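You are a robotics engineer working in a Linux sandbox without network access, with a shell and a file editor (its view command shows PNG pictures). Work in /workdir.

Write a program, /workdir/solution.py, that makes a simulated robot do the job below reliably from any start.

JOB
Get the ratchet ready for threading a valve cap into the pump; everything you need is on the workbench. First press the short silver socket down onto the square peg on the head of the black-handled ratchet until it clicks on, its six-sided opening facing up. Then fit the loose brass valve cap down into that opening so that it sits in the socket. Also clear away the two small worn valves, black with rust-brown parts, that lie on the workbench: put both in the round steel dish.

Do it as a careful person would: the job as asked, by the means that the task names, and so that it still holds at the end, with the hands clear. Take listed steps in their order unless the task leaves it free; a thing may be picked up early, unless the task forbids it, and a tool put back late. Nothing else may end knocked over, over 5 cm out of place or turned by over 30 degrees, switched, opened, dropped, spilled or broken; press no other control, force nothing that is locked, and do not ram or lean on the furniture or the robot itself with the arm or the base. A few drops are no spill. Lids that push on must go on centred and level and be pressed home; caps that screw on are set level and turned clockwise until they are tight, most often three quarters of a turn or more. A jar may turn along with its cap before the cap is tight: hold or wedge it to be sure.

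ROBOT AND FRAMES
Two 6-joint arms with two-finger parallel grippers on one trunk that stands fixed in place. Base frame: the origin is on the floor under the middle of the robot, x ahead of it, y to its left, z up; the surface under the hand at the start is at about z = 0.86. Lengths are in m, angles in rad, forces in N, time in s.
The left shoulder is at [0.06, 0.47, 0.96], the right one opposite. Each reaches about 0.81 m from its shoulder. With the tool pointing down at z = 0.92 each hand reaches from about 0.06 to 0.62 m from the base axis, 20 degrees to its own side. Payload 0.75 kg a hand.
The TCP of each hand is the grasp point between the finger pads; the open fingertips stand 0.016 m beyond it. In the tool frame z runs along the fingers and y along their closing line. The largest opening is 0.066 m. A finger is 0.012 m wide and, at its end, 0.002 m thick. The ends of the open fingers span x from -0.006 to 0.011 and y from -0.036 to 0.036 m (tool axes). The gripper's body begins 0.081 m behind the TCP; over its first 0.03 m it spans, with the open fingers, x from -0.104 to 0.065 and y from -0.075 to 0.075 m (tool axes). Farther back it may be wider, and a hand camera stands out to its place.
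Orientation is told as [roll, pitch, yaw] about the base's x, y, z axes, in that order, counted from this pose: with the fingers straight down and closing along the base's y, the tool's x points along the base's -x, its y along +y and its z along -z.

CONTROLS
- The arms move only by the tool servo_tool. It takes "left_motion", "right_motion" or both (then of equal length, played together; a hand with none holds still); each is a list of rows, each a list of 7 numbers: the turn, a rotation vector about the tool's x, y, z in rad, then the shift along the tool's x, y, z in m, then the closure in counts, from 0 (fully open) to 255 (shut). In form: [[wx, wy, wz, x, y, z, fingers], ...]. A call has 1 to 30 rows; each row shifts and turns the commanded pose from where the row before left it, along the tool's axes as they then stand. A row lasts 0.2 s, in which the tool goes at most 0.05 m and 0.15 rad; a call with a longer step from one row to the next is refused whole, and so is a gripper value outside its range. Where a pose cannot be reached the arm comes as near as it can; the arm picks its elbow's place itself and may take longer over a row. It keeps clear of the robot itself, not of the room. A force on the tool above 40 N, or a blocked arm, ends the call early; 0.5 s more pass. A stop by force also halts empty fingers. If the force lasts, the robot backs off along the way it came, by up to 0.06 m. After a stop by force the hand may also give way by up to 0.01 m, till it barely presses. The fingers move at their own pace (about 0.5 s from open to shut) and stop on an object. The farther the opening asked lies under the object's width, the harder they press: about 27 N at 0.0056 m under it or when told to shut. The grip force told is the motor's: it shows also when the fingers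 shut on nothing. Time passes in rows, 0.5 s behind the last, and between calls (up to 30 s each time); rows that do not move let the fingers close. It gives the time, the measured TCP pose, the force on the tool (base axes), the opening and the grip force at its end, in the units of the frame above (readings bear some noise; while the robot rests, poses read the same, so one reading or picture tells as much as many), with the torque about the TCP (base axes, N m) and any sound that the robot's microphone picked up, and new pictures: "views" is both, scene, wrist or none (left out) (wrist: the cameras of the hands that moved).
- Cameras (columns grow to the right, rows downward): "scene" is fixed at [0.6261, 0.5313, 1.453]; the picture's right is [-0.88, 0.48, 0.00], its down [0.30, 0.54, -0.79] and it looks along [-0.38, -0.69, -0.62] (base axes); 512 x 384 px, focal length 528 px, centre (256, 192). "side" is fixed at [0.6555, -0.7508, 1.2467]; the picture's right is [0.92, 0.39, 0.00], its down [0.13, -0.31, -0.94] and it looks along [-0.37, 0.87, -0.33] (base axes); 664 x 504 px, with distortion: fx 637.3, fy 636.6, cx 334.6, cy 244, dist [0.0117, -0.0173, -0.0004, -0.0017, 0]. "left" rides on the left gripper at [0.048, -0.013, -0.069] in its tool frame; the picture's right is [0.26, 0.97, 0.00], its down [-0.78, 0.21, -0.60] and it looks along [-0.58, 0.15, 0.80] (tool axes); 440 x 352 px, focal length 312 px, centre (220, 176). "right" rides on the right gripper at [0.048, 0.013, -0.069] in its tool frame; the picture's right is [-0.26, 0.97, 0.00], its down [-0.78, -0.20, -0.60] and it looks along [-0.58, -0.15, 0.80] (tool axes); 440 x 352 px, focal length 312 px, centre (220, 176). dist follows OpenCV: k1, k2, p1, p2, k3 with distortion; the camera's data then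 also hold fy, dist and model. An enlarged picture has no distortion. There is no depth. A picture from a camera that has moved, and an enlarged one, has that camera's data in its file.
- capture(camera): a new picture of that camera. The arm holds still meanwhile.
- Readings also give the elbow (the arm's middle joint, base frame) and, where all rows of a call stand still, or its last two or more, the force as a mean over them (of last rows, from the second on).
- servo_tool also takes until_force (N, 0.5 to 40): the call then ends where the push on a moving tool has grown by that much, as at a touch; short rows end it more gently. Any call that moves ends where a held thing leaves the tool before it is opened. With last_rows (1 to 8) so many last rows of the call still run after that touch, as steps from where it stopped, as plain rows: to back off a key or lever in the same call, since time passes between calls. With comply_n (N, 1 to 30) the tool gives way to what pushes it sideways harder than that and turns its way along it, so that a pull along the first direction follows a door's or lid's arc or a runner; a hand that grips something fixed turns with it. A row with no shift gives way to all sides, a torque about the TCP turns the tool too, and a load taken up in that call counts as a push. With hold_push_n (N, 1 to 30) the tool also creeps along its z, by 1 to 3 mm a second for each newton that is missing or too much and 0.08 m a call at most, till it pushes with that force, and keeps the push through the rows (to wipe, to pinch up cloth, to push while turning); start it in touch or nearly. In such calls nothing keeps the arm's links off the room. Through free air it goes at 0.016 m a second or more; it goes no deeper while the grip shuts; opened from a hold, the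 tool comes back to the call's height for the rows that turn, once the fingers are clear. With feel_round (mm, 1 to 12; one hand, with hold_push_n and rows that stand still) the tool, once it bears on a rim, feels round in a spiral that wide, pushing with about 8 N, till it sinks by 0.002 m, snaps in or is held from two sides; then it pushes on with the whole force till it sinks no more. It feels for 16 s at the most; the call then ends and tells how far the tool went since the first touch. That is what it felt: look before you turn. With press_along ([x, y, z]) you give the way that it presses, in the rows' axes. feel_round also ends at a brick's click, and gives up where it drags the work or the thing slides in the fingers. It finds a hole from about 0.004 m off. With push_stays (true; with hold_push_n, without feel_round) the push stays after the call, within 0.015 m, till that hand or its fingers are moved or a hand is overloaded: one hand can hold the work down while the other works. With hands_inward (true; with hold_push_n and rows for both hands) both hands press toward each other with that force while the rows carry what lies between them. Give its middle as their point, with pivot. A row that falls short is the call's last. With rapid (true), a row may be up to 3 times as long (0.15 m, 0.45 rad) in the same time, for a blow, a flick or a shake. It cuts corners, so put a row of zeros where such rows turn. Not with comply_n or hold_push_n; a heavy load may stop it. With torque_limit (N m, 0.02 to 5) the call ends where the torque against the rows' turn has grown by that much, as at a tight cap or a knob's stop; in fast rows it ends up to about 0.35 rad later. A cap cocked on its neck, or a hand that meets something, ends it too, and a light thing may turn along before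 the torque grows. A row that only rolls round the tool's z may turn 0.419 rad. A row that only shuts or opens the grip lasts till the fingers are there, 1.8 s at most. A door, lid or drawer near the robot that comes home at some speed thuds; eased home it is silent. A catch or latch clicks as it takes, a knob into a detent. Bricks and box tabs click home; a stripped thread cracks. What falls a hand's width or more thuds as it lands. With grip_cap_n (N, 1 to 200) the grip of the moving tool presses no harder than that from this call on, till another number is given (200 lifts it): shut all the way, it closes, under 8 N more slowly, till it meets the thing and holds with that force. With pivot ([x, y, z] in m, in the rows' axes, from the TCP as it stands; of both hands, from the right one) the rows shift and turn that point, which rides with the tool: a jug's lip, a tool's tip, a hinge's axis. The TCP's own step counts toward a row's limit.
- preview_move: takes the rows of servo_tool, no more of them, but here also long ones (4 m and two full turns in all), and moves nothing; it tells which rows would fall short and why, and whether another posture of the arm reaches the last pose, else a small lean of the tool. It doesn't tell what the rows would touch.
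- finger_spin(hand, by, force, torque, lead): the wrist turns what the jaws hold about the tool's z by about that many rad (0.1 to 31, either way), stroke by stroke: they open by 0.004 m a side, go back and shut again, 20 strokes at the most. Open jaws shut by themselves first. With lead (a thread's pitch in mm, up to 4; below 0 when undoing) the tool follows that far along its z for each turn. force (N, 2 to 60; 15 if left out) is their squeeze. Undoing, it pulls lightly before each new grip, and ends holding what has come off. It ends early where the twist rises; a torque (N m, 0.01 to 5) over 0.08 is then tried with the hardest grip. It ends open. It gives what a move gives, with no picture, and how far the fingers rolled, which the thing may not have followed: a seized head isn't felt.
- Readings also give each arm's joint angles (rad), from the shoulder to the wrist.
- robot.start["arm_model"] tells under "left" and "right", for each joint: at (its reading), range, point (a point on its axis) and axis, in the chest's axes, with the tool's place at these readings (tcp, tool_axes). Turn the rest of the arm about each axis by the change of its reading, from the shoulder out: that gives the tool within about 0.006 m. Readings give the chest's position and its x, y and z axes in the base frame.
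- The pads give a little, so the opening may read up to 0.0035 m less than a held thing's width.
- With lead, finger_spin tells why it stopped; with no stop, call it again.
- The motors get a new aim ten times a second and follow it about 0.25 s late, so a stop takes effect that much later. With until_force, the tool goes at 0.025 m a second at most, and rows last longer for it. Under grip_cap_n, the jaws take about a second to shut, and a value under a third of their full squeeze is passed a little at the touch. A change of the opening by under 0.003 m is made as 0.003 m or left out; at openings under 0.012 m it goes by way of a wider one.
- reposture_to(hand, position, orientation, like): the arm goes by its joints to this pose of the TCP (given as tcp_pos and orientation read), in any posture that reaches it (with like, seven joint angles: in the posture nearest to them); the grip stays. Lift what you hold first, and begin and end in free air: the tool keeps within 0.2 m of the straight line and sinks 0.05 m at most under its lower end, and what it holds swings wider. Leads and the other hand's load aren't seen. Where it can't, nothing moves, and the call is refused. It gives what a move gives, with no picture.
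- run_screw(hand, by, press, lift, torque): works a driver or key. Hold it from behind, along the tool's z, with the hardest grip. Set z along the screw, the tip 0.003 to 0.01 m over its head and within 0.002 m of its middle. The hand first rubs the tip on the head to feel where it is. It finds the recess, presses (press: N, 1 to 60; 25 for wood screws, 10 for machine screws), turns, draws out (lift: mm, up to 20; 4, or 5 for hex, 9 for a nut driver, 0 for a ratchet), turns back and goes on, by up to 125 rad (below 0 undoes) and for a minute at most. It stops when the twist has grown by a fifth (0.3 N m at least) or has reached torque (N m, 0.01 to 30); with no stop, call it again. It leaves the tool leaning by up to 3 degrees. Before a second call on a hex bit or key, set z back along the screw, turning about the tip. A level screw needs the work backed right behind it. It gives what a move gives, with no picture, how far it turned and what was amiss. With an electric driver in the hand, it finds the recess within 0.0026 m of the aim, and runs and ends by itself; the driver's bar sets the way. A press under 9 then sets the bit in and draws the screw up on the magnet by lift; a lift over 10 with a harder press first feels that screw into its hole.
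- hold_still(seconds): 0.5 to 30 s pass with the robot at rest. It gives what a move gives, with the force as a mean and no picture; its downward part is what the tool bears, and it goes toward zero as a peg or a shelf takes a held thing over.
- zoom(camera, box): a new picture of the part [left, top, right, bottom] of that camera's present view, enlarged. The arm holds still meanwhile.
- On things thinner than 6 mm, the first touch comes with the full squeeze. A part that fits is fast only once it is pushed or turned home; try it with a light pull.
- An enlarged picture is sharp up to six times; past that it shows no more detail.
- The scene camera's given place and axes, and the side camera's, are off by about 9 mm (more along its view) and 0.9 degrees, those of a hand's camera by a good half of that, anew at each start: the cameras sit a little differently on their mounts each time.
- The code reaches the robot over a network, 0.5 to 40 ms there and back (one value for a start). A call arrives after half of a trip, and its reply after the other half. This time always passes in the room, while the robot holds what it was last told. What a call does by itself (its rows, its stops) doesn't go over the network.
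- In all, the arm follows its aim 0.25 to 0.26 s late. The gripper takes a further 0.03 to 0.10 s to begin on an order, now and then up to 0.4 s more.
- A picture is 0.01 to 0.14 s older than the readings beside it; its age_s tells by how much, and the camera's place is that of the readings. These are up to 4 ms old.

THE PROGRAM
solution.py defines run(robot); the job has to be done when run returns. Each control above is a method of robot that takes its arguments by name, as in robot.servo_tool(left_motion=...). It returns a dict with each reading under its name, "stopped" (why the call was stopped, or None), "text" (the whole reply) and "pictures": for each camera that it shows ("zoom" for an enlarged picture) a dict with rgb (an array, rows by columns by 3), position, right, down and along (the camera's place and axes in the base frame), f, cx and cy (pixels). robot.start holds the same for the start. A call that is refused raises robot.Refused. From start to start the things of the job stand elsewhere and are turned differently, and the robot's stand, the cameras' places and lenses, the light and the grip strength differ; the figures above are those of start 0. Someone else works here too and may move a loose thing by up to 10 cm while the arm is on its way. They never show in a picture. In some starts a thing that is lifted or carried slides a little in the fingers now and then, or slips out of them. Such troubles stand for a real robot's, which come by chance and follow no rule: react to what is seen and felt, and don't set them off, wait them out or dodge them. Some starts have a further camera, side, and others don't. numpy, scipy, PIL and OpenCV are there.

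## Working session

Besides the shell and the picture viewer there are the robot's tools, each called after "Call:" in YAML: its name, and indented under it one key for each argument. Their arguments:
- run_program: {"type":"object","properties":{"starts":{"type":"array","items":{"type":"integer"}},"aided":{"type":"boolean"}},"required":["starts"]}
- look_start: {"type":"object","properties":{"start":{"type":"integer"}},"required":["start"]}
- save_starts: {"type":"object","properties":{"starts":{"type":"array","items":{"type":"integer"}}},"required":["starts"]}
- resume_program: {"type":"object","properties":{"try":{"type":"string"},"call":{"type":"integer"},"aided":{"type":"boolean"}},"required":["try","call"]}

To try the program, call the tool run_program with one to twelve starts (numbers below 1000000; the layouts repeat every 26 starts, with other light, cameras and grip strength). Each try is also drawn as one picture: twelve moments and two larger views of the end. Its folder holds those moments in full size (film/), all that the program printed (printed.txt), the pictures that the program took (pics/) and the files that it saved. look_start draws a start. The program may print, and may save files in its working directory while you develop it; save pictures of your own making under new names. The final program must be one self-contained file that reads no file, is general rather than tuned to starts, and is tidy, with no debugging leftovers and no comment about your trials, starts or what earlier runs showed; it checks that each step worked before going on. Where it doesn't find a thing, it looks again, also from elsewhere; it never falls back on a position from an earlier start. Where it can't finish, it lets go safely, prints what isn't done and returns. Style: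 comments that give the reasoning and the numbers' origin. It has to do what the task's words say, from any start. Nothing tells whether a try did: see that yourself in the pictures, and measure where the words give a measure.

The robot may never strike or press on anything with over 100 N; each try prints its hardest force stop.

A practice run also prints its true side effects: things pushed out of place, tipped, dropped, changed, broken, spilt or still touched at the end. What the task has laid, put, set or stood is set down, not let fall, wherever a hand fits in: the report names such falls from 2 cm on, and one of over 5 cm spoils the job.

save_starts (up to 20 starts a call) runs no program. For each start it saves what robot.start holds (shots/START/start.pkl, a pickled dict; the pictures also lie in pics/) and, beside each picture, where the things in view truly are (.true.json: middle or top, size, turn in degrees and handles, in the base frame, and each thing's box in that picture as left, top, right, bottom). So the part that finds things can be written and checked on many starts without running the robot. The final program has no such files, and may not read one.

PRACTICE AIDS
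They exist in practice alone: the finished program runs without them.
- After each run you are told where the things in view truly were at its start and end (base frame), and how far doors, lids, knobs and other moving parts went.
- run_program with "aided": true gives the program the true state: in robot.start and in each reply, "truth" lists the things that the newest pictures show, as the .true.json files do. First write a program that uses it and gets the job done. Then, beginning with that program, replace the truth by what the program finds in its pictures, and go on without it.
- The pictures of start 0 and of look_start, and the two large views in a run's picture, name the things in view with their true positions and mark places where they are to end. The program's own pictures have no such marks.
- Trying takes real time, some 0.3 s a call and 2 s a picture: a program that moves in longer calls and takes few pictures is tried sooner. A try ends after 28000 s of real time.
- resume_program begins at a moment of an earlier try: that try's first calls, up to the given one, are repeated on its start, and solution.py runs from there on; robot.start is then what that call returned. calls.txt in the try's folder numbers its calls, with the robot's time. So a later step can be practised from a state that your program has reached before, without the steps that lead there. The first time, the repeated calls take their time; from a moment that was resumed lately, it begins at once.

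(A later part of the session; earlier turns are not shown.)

Call:
run_program:
  starts: [179,180,183,184,185,186,187,188,189,190]
  aided: true

```text
start 179: the program ran to its end; ended at 275 s after 268 calls; force stops 0; side effects: none; picture: runs/072_start179/film.png
truly, at the start (base frame, m): ratchet wrench drive middle [0.31, 0.042, 0.887], turned to -0.0 degrees (shut 0.0, open 360.0); brass valve cap middle [0.408, 0.141, 0.873], turned 46.0 degrees; wrench socket middle [0.45, 0.259, 0.876], turned 136.0 degrees; worn valve middle [0.416, -0.054, 0.869], turned -34.0 degrees; steel parts dish middle [0.33, -0.217, 0.881], turned 140.0 degrees; worn valve middle [0.427, 0.055, 0.869], turned -44.0 degrees; ratchet wrench middle [0.31, 0.153, 0.874], turned -90.0 degrees; ratchet wrench reversing dial middle [0.31, 0.042, 0.863], turned to -0.0 degrees (shut 0.0, open 40.0); coupler sleeve middle [0.568, 0.218, 1.209], slid to -0.0 (shut 0.0, open 0.005); wheel middle [0.543, -0.084, 0.962], turned to -0.0 degrees (shut 0.0, open 360.0); off button middle [0.566, -0.112, 1.194], slid to -0.0 (shut 0.0, open 0.004); on button middle [0.566, -0.112, 1.214], slid to -0.0 (shut 0.0, open 0.004); flat screwdriver middle [0.502, 0.468, 0.87], turned 1.0 degrees; relief valve middle [0.63, 0.061, 1.144], turned 0.0 degrees; pressure knob middle [0.639, 0.218, 1.279], turned to 0.0 degrees (shut 0.0, open 330.0); brass blanking plug middle [0.635, 0.083, 1.208], turned 0.0 degrees
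truly, at the end (base frame, m): ratchet wrench drive middle [0.311, 0.04, 0.887], turned to 4.7 degrees (shut 0.0, open 360.0); brass valve cap middle [0.312, 0.038, 0.91], turned 36.0 degrees; wrench socket middle [0.311, 0.04, 0.898], turned 101.0 degrees; worn valve middle [0.343, -0.186, 0.883], turned -15.0 degrees; steel parts dish middle [0.33, -0.217, 0.881], turned 140.0 degrees; worn valve middle [0.337, -0.223, 0.883], turned -138.0 degrees; ratchet wrench middle [0.31, 0.151, 0.874], turned -89.0 degrees; coupler sleeve middle [0.568, 0.218, 1.209], slid to -0.0 (shut 0.0, open 0.005); off button middle [0.566, -0.112, 1.194], slid to -0.0 (shut 0.0, open 0.004); on button middle [0.566, -0.112, 1.214], slid to -0.0 (shut 0.0, open 0.004); flat screwdriver middle [0.502, 0.468, 0.87], turned 1.0 degrees; warning tag middle [0.639, -0.255, 1.099], turned to -0.0 degrees (shut 0.0, open 80.0); ratchet wrench reversing dial middle [0.311, 0.04, 0.863], turned to 0.1 degrees (shut 0.0, open 40.0); wheel middle [0.543, -0.084, 0.962], turned to -0.0 degrees (shut 0.0, open 360.0); pressure knob middle [0.639, 0.218, 1.279], turned to 0.0 degrees (shut 0.0, open 330.0); brass blanking plug middle [0.635, 0.083, 1.208], turned 0.0 degrees
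truly, parts that move: ratchet wrench drive turns from 0 (shut) to 360 (open) degrees: -0 at the start, -0.1 to 4.7 on the way, 4.7 at the end; ratchet wrench reversing dial turns from 0 (shut) to 40 (open) degrees: -0 at the start, -0 to 0.2 on the way, 0.1 at the end; coupler sleeve slides from 0 (shut) to 5 (open) mm: -0 at the start, -0 to -0 on the way, -0 at the end; wheel turns from 0 (shut) to 360 (open) degrees: -0 at the start, -0 to -0 on the way, -0 at the end; off button slides from 0 (shut) to 4 (open) mm: -0 at the start, -0 to -0 on the way, -0 at the end; on button slides from 0 (shut) to 4 (open) mm: -0 at the start, -0 to -0 on the way, -0 at the end; pressure knob turns from 0 (shut) to 330 (open) degrees: 0 at the start, 0 to 0 on the way, 0 at the end; warning tag turns from 0 (shut) to 80 (open) degrees: -0 at the start, -0 to -0 on the way, -0 at the end
Done: the socket has clicked on, the cap sits in it, and both valves are in the dish.

start 180: the program ran to its end; ended at 915 s after 710 calls; force stops 0; side effects: none; picture: runs/072_start180/film.png
truly, at the start (base frame, m): ratchet wrench drive middle [0.31, -0.008, 0.887], turned to -0.0 degrees (shut 0.0, open 360.0); brass valve cap middle [0.418, 0.093, 0.873], turned -50.0 degrees; wrench socket middle [0.428, 0.183, 0.876], turned 0.0 degrees; worn valve middle [0.37, 0.028, 0.869], turned -122.0 degrees; steel parts dish middle [0.421, -0.208, 0.881], turned -76.0 degrees; worn valve middle [0.474, 0.028, 0.869], turned 37.0 degrees; ratchet wrench middle [0.31, 0.103, 0.874], turned -90.0 degrees; ratchet wrench reversing dial middle [0.31, -0.008, 0.863], turned to -0.0 degrees (shut 0.0, open 40.0); coupler sleeve middle [0.568, 0.168, 1.209], slid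 to -0.0 (shut 0.0, open 0.005); wheel middle [0.543, -0.134, 0.962], turned to -0.0 degrees (shut 0.0, open 360.0); off button middle [0.566, -0.162, 1.194], slid to -0.0 (shut 0.0, open 0.004); on button middle [0.566, -0.162, 1.214], slid to -0.0 (shut 0.0, open 0.004); flat screwdriver middle [0.502, 0.417, 0.87], turned 1.0 degrees; brass blanking plug middle [0.635, 0.033, 1.208], turned 0.0 degrees; pressure knob middle [0.639, 0.168, 1.279], turned to 0.0 degrees (shut 0.0, open 330.0); torque setting grip middle [0.399, 0.509, 0.874], turned to 0.0 degrees (shut 0.0, open 300.0)
truly, at the end (base frame, m): ratchet wrench drive middle [0.315, -0.015, 0.887], turned to 4.3 degrees (shut 0.0, open 360.0); brass valve cap middle [0.314, -0.017, 0.91], turned -53.0 degrees; wrench socket middle [0.315, -0.015, 0.898], turned -168.0 degrees; worn valve middle [0.395, -0.203, 0.883], turned -156.0 degrees; steel parts dish middle [0.421, -0.208, 0.881], turned -76.0 degrees; worn valve middle [0.439, -0.201, 0.883], turned 40.0 degrees; ratchet wrench middle [0.312, 0.096, 0.874], turned -88.0 degrees; off button middle [0.566, -0.162, 1.194], slid to -0.0 (shut 0.0, open 0.004); on button middle [0.566, -0.162, 1.214], slid to -0.0 (shut 0.0, open 0.004); coupler sleeve middle [0.568, 0.168, 1.209], slid to -0.0 (shut 0.0, open 0.005); flat screwdriver middle [0.502, 0.417, 0.87], turned 1.0 degrees; wheel middle [0.543, -0.134, 0.962], turned to -0.0 degrees (shut 0.0, open 360.0); torque setting grip middle [0.399, 0.509, 0.874], turned to 0.0 degrees (shut 0.0, open 300.0); warning tag middle [0.639, -0.306, 1.099], turned to -0.0 degrees (shut 0.0, open 80.0); ratchet wrench reversing dial middle [0.315, -0.015, 0.863], turned to 0.6 degrees (shut 0.0, open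 40.0); long-nose pliers middle [0.403, 0.587, 0.866], turned 8.0 degrees
truly, parts that move: ratchet wrench drive turns from 0 (shut) to 360 (open) degrees: -0 at the start, -0.1 to 4.3 on the way, 4.3 at the end; ratchet wrench reversing dial turns from 0 (shut) to 40 (open) degrees: -0 at the start, -0 to 0.9 on the way, 0.6 at the end; coupler sleeve slides from 0 (shut) to 5 (open) mm: -0 at the start, -0 to -0 on the way, -0 at the end; wheel turns from 0 (shut) to 360 (open) degrees: -0 at the start, -0 to -0 on the way, -0 at the end; off button slides from 0 (shut) to 4 (open) mm: -0 at the start, -0 to -0 on the way, -0 at the end; on button slides from 0 (shut) to 4 (open) mm: -0 at the start, -0 to -0 on the way, -0 at the end; pressure knob turns from 0 (shut) to 330 (open) degrees: 0 at the start, 0 to 0 on the way, 0 at the end; torque setting grip turns from 0 (shut) to 300 (open) degrees: 0 at the start, 0 to 0 on the way, 0 at the end
Looking again: stopped in row 11 (left hand): the held thing left the tool; the commanded pose is now the measured one.
Looking again: no loose socket is to be seen.
Looking again: something is in the hand's way.
Looking again: something is in the hand's way.
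Looking again: something is in the hand's way.
Looking again: no loose socket is to be seen.
Looking again: something is in the hand's way.
Looking again: no loose socket is to be seen.
Done: the socket has clicked on, the cap sits in it, and both valves are in the dish.

start 183: the program ran to its end; ended at 359 s after 334 calls; force stops 0; side effects: none; picture: runs/072_start183/film.png
truly, at the start (base frame, m): ratchet wrench drive middle [0.31, -0.058, 0.887], turned to -0.0 degrees (shut 0.0, open 360.0); brass valve cap middle [0.459, 0.075, 0.873], turned -94.0 degrees; wrench socket middle [0.449, 0.008, 0.876], turned 50.0 degrees; worn valve middle [0.417, -0.053, 0.869], turned 163.0 degrees; steel parts dish middle [0.38, -0.228, 0.881], turned 1.0 degrees; worn valve middle [0.471, -0.048, 0.869], turned -9.0 degrees; ratchet wrench middle [0.31, 0.053, 0.874], turned -90.0 degrees; wheel middle [0.543, -0.184, 0.962], turned to -0.0 degrees (shut 0.0, open 360.0); off button middle [0.566, -0.212, 1.194], slid to -0.0 (shut 0.0, open 0.004); on button middle [0.566, -0.212, 1.214], slid to -0.0 (shut 0.0, open 0.004); warning tag middle [0.639, -0.356, 1.099], turned to -0.0 degrees (shut 0.0, open 80.0); brass blanking plug middle [0.635, -0.017, 1.208], turned 0.0 degrees; flat screwdriver middle [0.502, 0.367, 0.87], turned 1.0 degrees; motor fan middle [0.725, -0.251, 1.172], turned to 0.0 degrees (shut 0.0, open 360.0); pressure washer middle [0.725, -0.079, 1.315], turned -90.0 degrees
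truly, at the end (base frame, m): ratchet wrench drive middle [0.313, -0.062, 0.887], turned to 1.4 degrees (shut 0.0, open 360.0); brass valve cap middle [0.314, -0.064, 0.91], turned -144.0 degrees; wrench socket middle [0.313, -0.062, 0.898], turned 97.0 degrees; worn valve middle [0.391, -0.208, 0.883], turned 163.0 degrees; steel parts dish middle [0.38, -0.228, 0.881], turned 1.0 degrees; worn valve middle [0.366, -0.252, 0.883], turned 53.0 degrees; off button middle [0.566, -0.212, 1.194], slid to -0.0 (shut 0.0, open 0.004); on button middle [0.566, -0.212, 1.214], slid to -0.0 (shut 0.0, open 0.004); flat screwdriver middle [0.502, 0.367, 0.87], turned 1.0 degrees; torque setting grip middle [0.399, 0.459, 0.874], turned to 0.0 degrees (shut 0.0, open 300.0); wheel middle [0.543, -0.184, 0.962], turned to -0.0 degrees (shut 0.0, open 360.0); ratchet wrench middle [0.311, 0.049, 0.874], turned -89.0 degrees; warning tag middle [0.639, -0.356, 1.099], turned to -0.0 degrees (shut 0.0, open 80.0); long-nose pliers middle [0.403, 0.537, 0.866], turned 8.0 degrees; pliers handle middle [0.378, 0.57, 0.866], turned to 16.0 degrees (shut 0.0, open 24.0); torque wrench middle [0.575, 0.45, 0.874], turned -3.0 degrees
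truly, parts that move: ratchet wrench drive turns from 0 (shut) to 360 (open) degrees: -0 at the start, -0.1 to 1.4 on the way, 1.4 at the end; wheel turns from 0 (shut) to 360 (open) degrees: -0 at the start, -0 to -0 on the way, -0 at the end; off button slides from 0 (shut) to 4 (open) mm: -0 at the start, -0 to -0 on the way, -0 at the end; on button slides from 0 (shut) to 4 (open) mm: -0 at the start, -0 to -0 on the way, -0 at the end; warning tag turns from 0 (shut) to 80 (open) degrees: -0 at the start, -0 to -0 on the way, -0 at the end; motor fan turns from 0 (shut) to 360 (open) degrees: 0 at the start, 0 to 0 on the way, 0 at the end; torque setting grip turns from 0 (shut) to 300 (open) degrees: 0 at the start, 0 to 0 on the way, 0 at the end; pliers handle turns from 0 (shut) to 24 (open) degrees: 16 at the start, 16 to 16 on the way, 16 at the end
Looking again: the cap is not where it was.
Done: the socket has clicked on, the cap sits in it, and both valves are in the dish.

start 184: the program ran to its end; ended at 350 s after 346 calls; force stops 0; side effects: none; picture: runs/072_start184/film.png
truly, at the start (base frame, m): ratchet wrench drive middle [0.31, -0.008, 0.887], turned to -0.0 degrees (shut 0.0, open 360.0); brass valve cap middle [0.401, 0.074, 0.873], turned 63.0 degrees; wrench socket middle [0.46, 0.225, 0.876], turned -172.0 degrees; worn valve middle [0.343, -0.071, 0.869], turned 104.0 degrees; steel parts dish middle [0.436, -0.203, 0.881], turned -138.0 degrees; worn valve middle [0.39, 0.117, 0.869], turned -7.0 degrees; ratchet wrench middle [0.31, 0.103, 0.874], turned -90.0 degrees; coupler sleeve middle [0.568, 0.168, 1.209], slid to -0.0 (shut 0.0, open 0.005); wheel middle [0.543, -0.134, 0.962], turned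 to -0.0 degrees (shut 0.0, open 360.0); off button middle [0.566, -0.162, 1.194], slid to -0.0 (shut 0.0, open 0.004); on button middle [0.566, -0.162, 1.214], slid to -0.0 (shut 0.0, open 0.004); relief valve middle [0.63, 0.011, 1.144], turned 0.0 degrees; flat screwdriver middle [0.502, 0.417, 0.87], turned 1.0 degrees; brass blanking plug middle [0.635, 0.033, 1.208], turned 0.0 degrees; pressure knob middle [0.639, 0.168, 1.279], turned to 0.0 degrees (shut 0.0, open 330.0); warning tag middle [0.639, -0.306, 1.099], turned to -0.0 degrees (shut 0.0, open 80.0)
truly, at the end (base frame, m): ratchet wrench drive middle [0.316, -0.01, 0.887], turned to 0.5 degrees (shut 0.0, open 360.0); brass valve cap middle [0.316, -0.01, 0.909], turned 99.0 degrees; wrench socket middle [0.316, -0.01, 0.898], turned -81.0 degrees; worn valve middle [0.422, -0.222, 0.883], turned 99.0 degrees; steel parts dish middle [0.436, -0.203, 0.881], turned -138.0 degrees; worn valve middle [0.448, -0.185, 0.883], turned -128.0 degrees; ratchet wrench middle [0.312, 0.101, 0.874], turned -88.0 degrees; off button middle [0.566, -0.162, 1.194], slid to -0.0 (shut 0.0, open 0.004); coupler sleeve middle [0.568, 0.168, 1.209], slid to -0.0 (shut 0.0, open 0.005); on button middle [0.566, -0.162, 1.214], slid to -0.0 (shut 0.0, open 0.004); wheel middle [0.543, -0.134, 0.962], turned to -0.0 degrees (shut 0.0, open 360.0); warning tag middle [0.639, -0.306, 1.099], turned to -0.0 degrees (shut 0.0, open 80.0); pressure knob middle [0.639, 0.168, 1.279], turned to 0.0 degrees (shut 0.0, open 330.0)
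truly, parts that move: ratchet wrench drive turns from 0 (shut) to 360 (open) degrees: -0 at the start, -0.1 to 1.3 on the way, 0.5 at the end; coupler sleeve slides from 0 (shut) to 5 (open) mm: -0 at the start, -0 to -0 on the way, -0 at the end; wheel turns from 0 (shut) to 360 (open) degrees: -0 at the start, -0 to -0 on the way, -0 at the end; off button slides from 0 (shut) to 4 (open) mm: -0 at the start, -0 to -0 on the way, -0 at the end; on button slides from 0 (shut) to 4 (open) mm: -0 at the start, -0 to -0 on the way, -0 at the end; pressure knob turns from 0 (shut) to 330 (open) degrees: 0 at the start, 0 to 0 on the way, 0 at the end; warning tag turns from 0 (shut) to 80 (open) degrees: -0 at the start, -0 to -0 on the way, -0 at the end; torque setting grip turns from 0 (shut) to 300 (open) degrees: 0 at the start, 0 to 0 on the way, 0 at the end
Done: the socket has clicked on, the cap sits in it, and both valves are in the dish.

start 185: the program ran to its end; ended at 273 s after 260 calls; force stops 0; side effects: none; picture: runs/072_start185/film.png
truly, at the start (base frame, m): ratchet wrench drive middle [0.31, -0.008, 0.887], turned to -0.0 degrees (shut 0.0, open 360.0); brass valve cap middle [0.47, -0.029, 0.873], turned 65.0 degrees; wrench socket middle [0.437, 0.114, 0.876], turned 17.0 degrees; worn valve middle [0.365, 0.052, 0.869], turned -133.0 degrees; steel parts dish middle [0.397, -0.202, 0.881], turned 42.0 degrees; worn valve middle [0.413, -0.02, 0.869], turned 11.0 degrees; ratchet wrench middle [0.31, 0.103, 0.874], turned -90.0 degrees; ratchet wrench reversing dial middle [0.31, -0.008, 0.863], turned to -0.0 degrees (shut 0.0, open 40.0); coupler sleeve middle [0.568, 0.168, 1.209], slid to -0.0 (shut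 0.0, open 0.005); wheel middle [0.543, -0.134, 0.962], turned to -0.0 degrees (shut 0.0, open 360.0); off button middle [0.566, -0.162, 1.194], slid to -0.0 (shut 0.0, open 0.004); on button middle [0.566, -0.162, 1.214], slid to -0.0 (shut 0.0, open 0.004); relief valve middle [0.63, 0.011, 1.144], turned 0.0 degrees; brass blanking plug middle [0.635, 0.033, 1.208], turned 0.0 degrees; flat screwdriver middle [0.502, 0.417, 0.87], turned 1.0 degrees; pressure knob middle [0.639, 0.168, 1.279], turned to 0.0 degrees (shut 0.0, open 330.0)
truly, at the end (base frame, m): ratchet wrench drive middle [0.314, -0.009, 0.887], turned to 0.8 degrees (shut 0.0, open 360.0); brass valve cap middle [0.313, -0.011, 0.91], turned 65.0 degrees; wrench socket middle [0.314, -0.009, 0.898], turned 6.0 degrees; worn valve middle [0.411, -0.176, 0.883], turned 133.0 degrees; steel parts dish middle [0.397, -0.202, 0.881], turned 42.0 degrees; worn valve middle [0.387, -0.22, 0.883], turned 10.0 degrees; ratchet wrench middle [0.312, 0.102, 0.874], turned -89.0 degrees; off button middle [0.566, -0.162, 1.194], slid to -0.0 (shut 0.0, open 0.004); coupler sleeve middle [0.568, 0.168, 1.209], slid to -0.0 (shut 0.0, open 0.005); on button middle [0.566, -0.162, 1.214], slid to -0.0 (shut 0.0, open 0.004); flat screwdriver middle [0.502, 0.417, 0.87], turned 1.0 degrees; wheel middle [0.543, -0.134, 0.962], turned to -0.0 degrees (shut 0.0, open 360.0); torque setting grip middle [0.399, 0.509, 0.874], turned to 0.0 degrees (shut 0.0, open 300.0); warning tag middle [0.639, -0.306, 1.099], turned to -0.0 degrees (shut 0.0, open 80.0); ratchet wrench reversing dial middle [0.314, -0.009, 0.863], turned to 0.5 degrees (shut 0.0, open 40.0); long-nose pliers middle [0.403, 0.587, 0.866],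 turned 8.0 degrees
truly, parts that move: ratchet wrench drive turns from 0 (shut) to 360 (open) degrees: -0 at the start, -0.1 to 0.8 on the way, 0.8 at the end; ratchet wrench reversing dial turns from 0 (shut) to 40 (open) degrees: -0 at the start, -0 to 0.5 on the way, 0.5 at the end; coupler sleeve slides from 0 (shut) to 5 (open) mm: -0 at the start, -0 to -0 on the way, -0 at the end; wheel turns from 0 (shut) to 360 (open) degrees: -0 at the start, -0 to -0 on the way, -0 at the end; off button slides from 0 (shut) to 4 (open) mm: -0 at the start, -0 to -0 on the way, -0 at the end; on button slides from 0 (shut) to 4 (open) mm: -0 at the start, -0 to -0 on the way, -0 at the end; pressure knob turns from 0 (shut) to 330 (open) degrees: 0 at the start, 0 to 0 on the way, 0 at the end; warning tag turns from 0 (shut) to 80 (open) degrees: -0 at the start, -0 to -0 on the way, -0 at the end
Done: the socket has clicked on, the cap sits in it, and both valves are in the dish.

start 186: the program ran to its end; ended at 264 s after 260 calls; force stops 0; side effects: none; picture: runs/072_start186/film.png
truly, at the start (base frame, m): ratchet wrench drive middle [0.36, 0.042, 0.887], turned to -0.0 degrees (shut 0.0, open 360.0); brass valve cap middle [0.508, 0.103, 0.873], turned 84.0 degrees; wrench socket middle [0.472, 0.291, 0.876], turned 92.0 degrees; worn valve middle [0.525, -0.084, 0.869], turned -170.0 degrees; steel parts dish middle [0.417, -0.189, 0.881], turned -3.0 degrees; worn valve middle [0.39, -0.034, 0.869], turned -31.0 degrees; ratchet wrench middle [0.36, 0.153, 0.874], turned -90.0 degrees; coupler sleeve middle [0.618, 0.218, 1.209], slid to -0.0 (shut 0.0, open 0.005); wheel middle [0.593, -0.084, 0.962], turned to -0.0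 degrees (shut 0.0, open 360.0); off button middle [0.616, -0.112, 1.194], slid to -0.0 (shut 0.0, open 0.004); on button middle [0.616, -0.112, 1.214], slid to -0.0 (shut 0.0, open 0.004); relief valve middle [0.68, 0.061, 1.144], turned 0.0 degrees; brass blanking plug middle [0.685, 0.083, 1.208], turned 0.0 degrees; flat screwdriver middle [0.552, 0.468, 0.87], turned 1.0 degrees; pressure knob middle [0.689, 0.218, 1.279], turned to 0.0 degrees (shut 0.0, open 330.0)
truly, at the end (base frame, m): ratchet wrench drive middle [0.364, 0.04, 0.887], turned to 3.4 degrees (shut 0.0, open 360.0); brass valve cap middle [0.362, 0.039, 0.91], turned 37.0 degrees; wrench socket middle [0.364, 0.04, 0.898], turned 99.0 degrees; worn valve middle [0.438, -0.211, 0.883], turned 160.0 degrees; steel parts dish middle [0.417, -0.189, 0.881], turned -3.0 degrees; worn valve middle [0.426, -0.171, 0.883], turned -24.0 degrees; ratchet wrench middle [0.362, 0.151, 0.874], turned -89.0 degrees; coupler sleeve middle [0.618, 0.218, 1.209], slid to -0.0 (shut 0.0, open 0.005); flat screwdriver middle [0.552, 0.468, 0.87], turned 1.0 degrees; off button middle [0.616, -0.112, 1.194], slid to -0.0 (shut 0.0, open 0.004); on button middle [0.616, -0.112, 1.214], slid to -0.0 (shut 0.0, open 0.004); torque setting grip middle [0.448, 0.559, 0.874], turned to 0.0 degrees (shut 0.0, open 300.0); wheel middle [0.593, -0.084, 0.962], turned to -0.0 degrees (shut 0.0, open 360.0); warning tag middle [0.689, -0.255, 1.099], turned to -0.0 degrees (shut 0.0, open 80.0)
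truly, parts that move: ratchet wrench drive turns from 0 (shut) to 360 (open) degrees: -0 at the start, -0.1 to 3.4 on the way, 3.4 at the end; coupler sleeve slides from 0 (shut) to 5 (open) mm: -0 at the start, -0 to -0 on the way, -0 at the end; wheel turns from 0 (shut) to 360 (open) degrees: -0 at the start, -0 to -0 on the way, -0 at the end; off button slides from 0 (shut) to 4 (open) mm: -0 at the start, -0 to -0 on the way, -0 at the end; on button slides from 0 (shut) to 4 (open) mm: -0 at the start, -0 to -0 on the way, -0 at the end; pressure knob turns from 0 (shut) to 330 (open) degrees: 0 at the start, 0 to 0 on the way, 0 at the end; warning tag turns from 0 (shut) to 80 (open) degrees: -0 at the start, -0 to -0 on the way, -0 at the end; torque setting grip turns from 0 (shut) to 300 (open) degrees: 0 at the start, 0 to 0 on the way, 0 at the end
Done: the socket has clicked on, the cap sits in it, and both valves are in the dish.

start 187: the program ran to its end; ended at 381 s after 341 calls; force stops 0; side effects: none; picture: runs/072_start187/film.png
truly, at the start (base frame, m): ratchet wrench drive middle [0.31, -0.008, 0.887], turned to -0.0 degrees (shut 0.0, open 360.0); brass valve cap middle [0.398, 0.214, 0.873], turned -8.0 degrees; wrench socket middle [0.457, 0.096, 0.876], turned -2.0 degrees; worn valve middle [0.384, -0.057, 0.869], turned 123.0 degrees; steel parts dish middle [0.375, -0.185, 0.881], turned 159.0 degrees; worn valve middle [0.465, 0.005, 0.869], turned 157.0 degrees; ratchet wrench middle [0.31, 0.103, 0.874], turned -90.0 degrees; off button middle [0.566, -0.162, 1.194], slid to -0.0 (shut 0.0, open 0.004); on button middle [0.566, -0.162, 1.214], slid to -0.0 (shut 0.0, open 0.004); wheel middle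 [0.543, -0.134, 0.962], turned to -0.0 degrees (shut 0.0, open 360.0); coupler sleeve middle [0.568, 0.168, 1.209], slid to -0.0 (shut 0.0, open 0.005); relief valve middle [0.63, 0.011, 1.144], turned 0.0 degrees; brass blanking plug middle [0.635, 0.033, 1.208], turned 0.0 degrees; warning tag middle [0.639, -0.306, 1.099], turned to -0.0 degrees (shut 0.0, open 80.0); flat screwdriver middle [0.502, 0.417, 0.87], turned 1.0 degrees
truly, at the end (base frame, m): ratchet wrench drive middle [0.313, -0.01, 0.887], turned to -0.1 degrees (shut 0.0, open 360.0); brass valve cap middle [0.313, -0.012, 0.91], turned -85.0 degrees; wrench socket middle [0.313, -0.01, 0.898], turned -85.0 degrees; worn valve middle [0.385, -0.161, 0.883], turned 123.0 degrees; steel parts dish middle [0.375, -0.185, 0.881], turned 159.0 degrees; worn valve middle [0.362, -0.203, 0.883], turned 155.0 degrees; ratchet wrench middle [0.311, 0.101, 0.874], turned -89.0 degrees; off button middle [0.566, -0.162, 1.194], slid to -0.0 (shut 0.0, open 0.004); coupler sleeve middle [0.568, 0.168, 1.209], slid to -0.0 (shut 0.0, open 0.005); on button middle [0.566, -0.162, 1.214], slid to -0.0 (shut 0.0, open 0.004); wheel middle [0.543, -0.134, 0.962], turned to -0.0 degrees (shut 0.0, open 360.0); warning tag middle [0.639, -0.306, 1.099], turned to -0.0 degrees (shut 0.0, open 80.0)
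truly, parts that move: ratchet wrench drive turns from 0 (shut) to 360 (open) degrees: -0 at the start, -0.1 to -0 on the way, -0.1 at the end; off button slides from 0 (shut) to 4 (open) mm: -0 at the start, -0 to -0 on the way, -0 at the end; on button slides from 0 (shut) to 4 (open) mm: -0 at the start, -0 to -0 on the way, -0 at the end; wheel turns from 0 (shut) to 360 (open) degrees: -0 at the start, -0 to -0 on the way, -0 at the end; coupler sleeve slides from 0 (shut) to 5 (open) mm: -0 at the start, -0 to -0 on the way, -0 at the end; warning tag turns from 0 (shut) to 80 (open) degrees: -0 at the start, -0 to -0 on the way, -0 at the end; torque setting grip turns from 0 (shut) to 300 (open) degrees: 0 at the start, 0 to 0 on the way, 0 at the end; pliers handle turns from 0 (shut) to 24 (open) degrees: 16 at the start, 16 to 16 on the way, 16 at the end
Looking again: the socket is not where it was.
Done: the socket has clicked on, the cap sits in it, and both valves are in the dish.

start 188: the program ran to its end; ended at 286 s after 282 calls; force stops 0; side effects: none; picture: runs/072_start188/film.png
truly, at the start (base frame, m): ratchet wrench drive middle [0.31, -0.008, 0.887], turned to -0.0 degrees (shut 0.0, open 360.0); brass valve cap middle [0.462, 0.072, 0.873], turned -1.0 degrees; wrench socket middle [0.372, 0.15, 0.876], turned -34.0 degrees; worn valve middle [0.297, -0.097, 0.869], turned 168.0 degrees; steel parts dish middle [0.326, -0.227, 0.881], turned 146.0 degrees; worn valve middle [0.46, 0.137, 0.869], turned -102.0 degrees; ratchet wrench middle [0.31, 0.103, 0.874], turned -90.0 degrees; ratchet wrench reversing dial middle [0.31, -0.008, 0.863], turned to -0.0 degrees (shut 0.0, open 40.0); wheel middle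 [0.543, -0.134, 0.962], turned to -0.0 degrees (shut 0.0, open 360.0); off button middle [0.566, -0.162, 1.194], slid to -0.0 (shut 0.0, open 0.004); on button middle [0.566, -0.162, 1.214], slid to -0.0 (shut 0.0, open 0.004); coupler sleeve middle [0.568, 0.168, 1.209], slid to -0.0 (shut 0.0, open 0.005); brass blanking plug middle [0.635, 0.033, 1.208], turned 0.0 degrees; pressure knob middle [0.639, 0.168, 1.279], turned to 0.0 degrees (shut 0.0, open 330.0); flat screwdriver middle [0.502, 0.418, 0.87], turned 1.0 degrees
truly, at the end (base frame, m): ratchet wrench drive middle [0.313, -0.01, 0.887], turned to 0.1 degrees (shut 0.0, open 360.0); brass valve cap middle [0.314, -0.01, 0.91], turned -17.0 degrees; wrench socket middle [0.313, -0.01, 0.898], turned -83.0 degrees; worn valve middle [0.338, -0.209, 0.883], turned 167.0 degrees; steel parts dish middle [0.326, -0.227, 0.881], turned 146.0 degrees; worn valve middle [0.32, -0.245, 0.883], turned 159.0 degrees; ratchet wrench middle [0.311, 0.101, 0.874], turned -89.0 degrees; off button middle [0.566, -0.162, 1.194], slid to -0.0 (shut 0.0, open 0.004); coupler sleeve middle [0.568, 0.168, 1.209], slid to -0.0 (shut 0.0, open 0.005); on button middle [0.566, -0.162, 1.214], slid to -0.0 (shut 0.0, open 0.004); flat screwdriver middle [0.502, 0.418, 0.87], turned 1.0 degrees; wheel middle [0.543, -0.134, 0.962], turned to -0.0 degrees (shut 0.0, open 360.0); torque setting grip middle [0.398, 0.509, 0.874], turned to 0.0 degrees (shut 0.0, open 300.0); ratchet wrench reversing dial middle [0.313, -0.01, 0.863], turned to 0.2 degrees (shut 0.0, open 40.0); long-nose pliers middle [0.403, 0.587, 0.866], turned 8.0 degrees; pressure knob middle [0.639, 0.168, 1.279], turned to 0.0 degrees (shut 0.0, open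 330.0)
truly, parts that move: ratchet wrench drive turns from 0 (shut) to 360 (open) degrees: -0 at the start, -0.1 to 0.1 on the way, 0.1 at the end; ratchet wrench reversing dial turns from 0 (shut) to 40 (open) degrees: -0 at the start, -0 to 0.3 on the way, 0.2 at the end; wheel turns from 0 (shut) to 360 (open) degrees: -0 at the start, -0 to -0 on the way, -0 at the end; off button slides from 0 (shut) to 4 (open) mm: -0 at the start, -0 to -0 on the way, -0 at the end; on button slides from 0 (shut) to 4 (open) mm: -0 at the start, -0 to -0 on the way, -0 at the end; coupler sleeve slides from 0 (shut) to 5 (open) mm: -0 at the start, -0 to -0 on the way, -0 at the end; pressure knob turns from 0 (shut) to 330 (open) degrees: 0 at the start, 0 to 0 on the way, 0 at the end; torque setting grip turns from 0 (shut) to 300 (open) degrees: 0 at the start, 0 to 0 on the way, 0 at the end
Done: the socket has clicked on, the cap sits in it, and both valves are in the dish.

start 189: the program ran to its end; ended at 258 s after 249 calls; force stops 0; side effects: none; picture: runs/072_start189/film.png
truly, at the start (base frame, m): ratchet wrench drive middle [0.31, -0.008, 0.887], turned to -0.0 degrees (shut 0.0, open 360.0); brass valve cap middle [0.442, -0.011, 0.873], turned 18.0 degrees; wrench socket middle [0.424, 0.301, 0.876], turned -117.0 degrees; worn valve middle [0.366, 0.063, 0.869], turned -3.0 degrees; steel parts dish middle [0.303, -0.279, 0.881], turned -155.0 degrees; worn valve middle [0.442, -0.085, 0.869], turned 3.0 degrees; ratchet wrench middle [0.31, 0.103, 0.874], turned -90.0 degrees; ratchet wrench reversing dial middle [0.31, -0.008, 0.863], turned to -0.0 degrees (shut 0.0, open 40.0); coupler sleeve middle [0.568,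 0.168, 1.209], slid to -0.0 (shut 0.0, open 0.005); off button middle [0.566, -0.162, 1.194], slid to -0.0 (shut 0.0, open 0.004); wheel middle [0.543, -0.134, 0.962], turned to -0.0 degrees (shut 0.0, open 360.0); on button middle [0.566, -0.162, 1.214], slid to -0.0 (shut 0.0, open 0.004); flat screwdriver middle [0.502, 0.417, 0.87], turned 1.0 degrees; brass blanking plug middle [0.635, 0.033, 1.208], turned 0.0 degrees; pressure knob middle [0.639, 0.168, 1.279], turned to 0.0 degrees (shut 0.0, open 330.0); torque setting grip middle [0.399, 0.509, 0.874], turned to 0.0 degrees (shut 0.0, open 300.0)
truly, at the end (base frame, m): ratchet wrench drive middle [0.313, -0.011, 0.887], turned to 3.4 degrees (shut 0.0, open 360.0); brass valve cap middle [0.316, -0.011, 0.91], turned -21.0 degrees; wrench socket middle [0.313, -0.011, 0.898], turned -81.0 degrees; worn valve middle [0.316, -0.297, 0.883], turned -121.0 degrees; steel parts dish middle [0.303, -0.279, 0.881], turned -155.0 degrees; worn valve middle [0.315, -0.252, 0.883], turned -3.0 degrees; ratchet wrench middle [0.311, 0.1, 0.874], turned -89.0 degrees; off button middle [0.566, -0.162, 1.194], slid to -0.0 (shut 0.0, open 0.004); coupler sleeve middle [0.568, 0.168, 1.209], slid to -0.0 (shut 0.0, open 0.005); on button middle [0.566, -0.162, 1.214], slid to -0.0 (shut 0.0, open 0.004); flat screwdriver middle [0.502, 0.417, 0.87], turned 1.0 degrees; wheel middle [0.543, -0.134, 0.962], turned to -0.0 degrees (shut 0.0, open 360.0); torque setting grip middle [0.399, 0.509, 0.874], turned to 0.0 degrees (shut 0.0, open 300.0); warning tag middle [0.639, -0.306, 1.099], turned to -0.0 degrees (shut 0.0, open 80.0); ratchet wrench reversing dial middle [0.313, -0.011, 0.863], turned to 0.1 degrees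 (shut 0.0, open 40.0); long-nose pliers middle [0.403, 0.587, 0.866], turned 8.0 degrees
truly, parts that move: ratchet wrench drive turns from 0 (shut) to 360 (open) degrees: -0 at the start, -0.1 to 3.4 on the way, 3.4 at the end; ratchet wrench reversing dial turns from 0 (shut) to 40 (open) degrees: -0 at the start, -0 to 0.1 on the way, 0.1 at the end; coupler sleeve slides from 0 (shut) to 5 (open) mm: -0 at the start, -0 to -0 on the way, -0 at the end; off button slides from 0 (shut) to 4 (open) mm: -0 at the start, -0 to -0 on the way, -0 at the end; wheel turns from 0 (shut) to 360 (open) degrees: -0 at the start, -0 to -0 on the way, -0 at the end; on button slides from 0 (shut) to 4 (open) mm: -0 at the start, -0 to -0 on the way, -0 at the end; pressure knob turns from 0 (shut) to 330 (open) degrees: 0 at the start, 0 to 0 on the way, 0 at the end; torque setting grip turns from 0 (shut) to 300 (open) degrees: 0 at the start, 0 to 0 on the way, 0 at the end
Done: the socket has clicked on, the cap sits in it, and both valves are in the dish.

start 190: the program ran to its end; ended at 322 s after 297 calls; force stops 0; side effects: none; picture: runs/072_start190/film.png
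truly, at the start (base frame, m): ratchet wrench drive middle [0.31, -0.008, 0.887], turned to -0.0 degrees (shut 0.0, open 360.0); brass valve cap middle [0.36, 0.13, 0.873], turned -162.0 degrees; wrench socket middle [0.278, 0.268, 0.876], turned -75.0 degrees; worn valve middle [0.472, -0.135, 0.869], turned 100.0 degrees; steel parts dish middle [0.417, -0.263, 0.881], turned 164.0 degrees; worn valve middle [0.324, -0.05, 0.869], turned 168.0 degrees; ratchet wrench middle [0.31, 0.103, 0.874], turned -90.0 degrees; ratchet wrench reversing dial middle [0.31, -0.008, 0.863], turned to -0.0 degrees (shut 0.0, open 40.0); wheel middle [0.543, -0.134, 0.962], turned to -0.0 degrees (shut 0.0, open 360.0); off button middle [0.566, -0.162, 1.194], slid to -0.0 (shut 0.0, open 0.004); on button middle [0.566, -0.162, 1.214], slid to -0.0 (shut 0.0, open 0.004); coupler sleeve middle [0.568, 0.168, 1.209], slid to -0.0 (shut 0.0, open 0.005); relief valve middle [0.63, 0.011, 1.144], turned 0.0 degrees; flat screwdriver middle [0.502, 0.418, 0.87], turned 1.0 degrees; pressure knob middle [0.639, 0.168, 1.279], turned to 0.0 degrees (shut 0.0, open 330.0); warning tag middle [0.639, -0.305, 1.099], turned to -0.0 degrees (shut 0.0, open 80.0)
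truly, at the end (base frame, m): ratchet wrench drive middle [0.314, -0.008, 0.887], turned to 0.1 degrees (shut 0.0, open 360.0); brass valve cap middle [0.313, -0.01, 0.91], turned 158.0 degrees; wrench socket middle [0.314, -0.008, 0.898], turned -83.0 degrees; worn valve middle [0.432, -0.239, 0.883], turned 135.0 degrees; steel parts dish middle [0.417, -0.263, 0.881], turned 164.0 degrees; worn valve middle [0.407, -0.282, 0.883], turned 140.0 degrees; ratchet wrench middle [0.312, 0.103, 0.874], turned -89.0 degrees; off button middle [0.566, -0.162, 1.194], slid to -0.0 (shut 0.0, open 0.004); coupler sleeve middle [0.568, 0.168, 1.209], slid to -0.0 (shut 0.0, open 0.005); on button middle [0.566, -0.162, 1.214], slid to -0.0 (shut 0.0, open 0.004); flat screwdriver middle [0.502, 0.418, 0.87], turned 1.0 degrees; wheel middle [0.543, -0.134, 0.962], turned to -0.0 degrees (shut 0.0, open 360.0); torque setting grip middle [0.398, 0.509, 0.874], turned to 0.0 degrees (shut 0.0, open 300.0); warning tag middle [0.639, -0.305, 1.099], turned to -0.0 degrees (shut 0.0, open 80.0); ratchet wrench reversing dial middle [0.314, -0.008, 0.863], turned to 0.5 degrees (shut 0.0, open 40.0); long-nose pliers middle [0.403, 0.587, 0.866], turned 8.0 degrees
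truly, parts that move: ratchet wrench drive turns from 0 (shut) to 360 (open) degrees: -0 at the start, -0.1 to 0.1 on the way, 0.1 at the end; ratchet wrench reversing dial turns from 0 (shut) to 40 (open) degrees: -0 at the start, -0 to 0.6 on the way, 0.5 at the end; wheel turns from 0 (shut) to 360 (open) degrees: -0 at the start, -0 to -0 on the way, -0 at the end; off button slides from 0 (shut) to 4 (open) mm: -0 at the start, -0 to -0 on the way, -0 at the end; on button slides from 0 (shut) to 4 (open) mm: -0 at the start, -0 to -0 on the way, -0 at the end; coupler sleeve slides from 0 (shut) to 5 (open) mm: -0 at the start, -0 to -0 on the way, -0 at the end; pressure knob turns from 0 (shut) to 330 (open) degrees: 0 at the start, 0 to 0 on the way, 0 at the end; warning tag turns from 0 (shut) to 80 (open) degrees: -0 at the start, -0 to -0 on the way, -0 at the end
Looking again: stopped in row 4 (left hand): the held thing left the tool; the commanded pose is now the measured one.
Done: the socket has clicked on, the cap sits in it, and both valves are in the dish.
```

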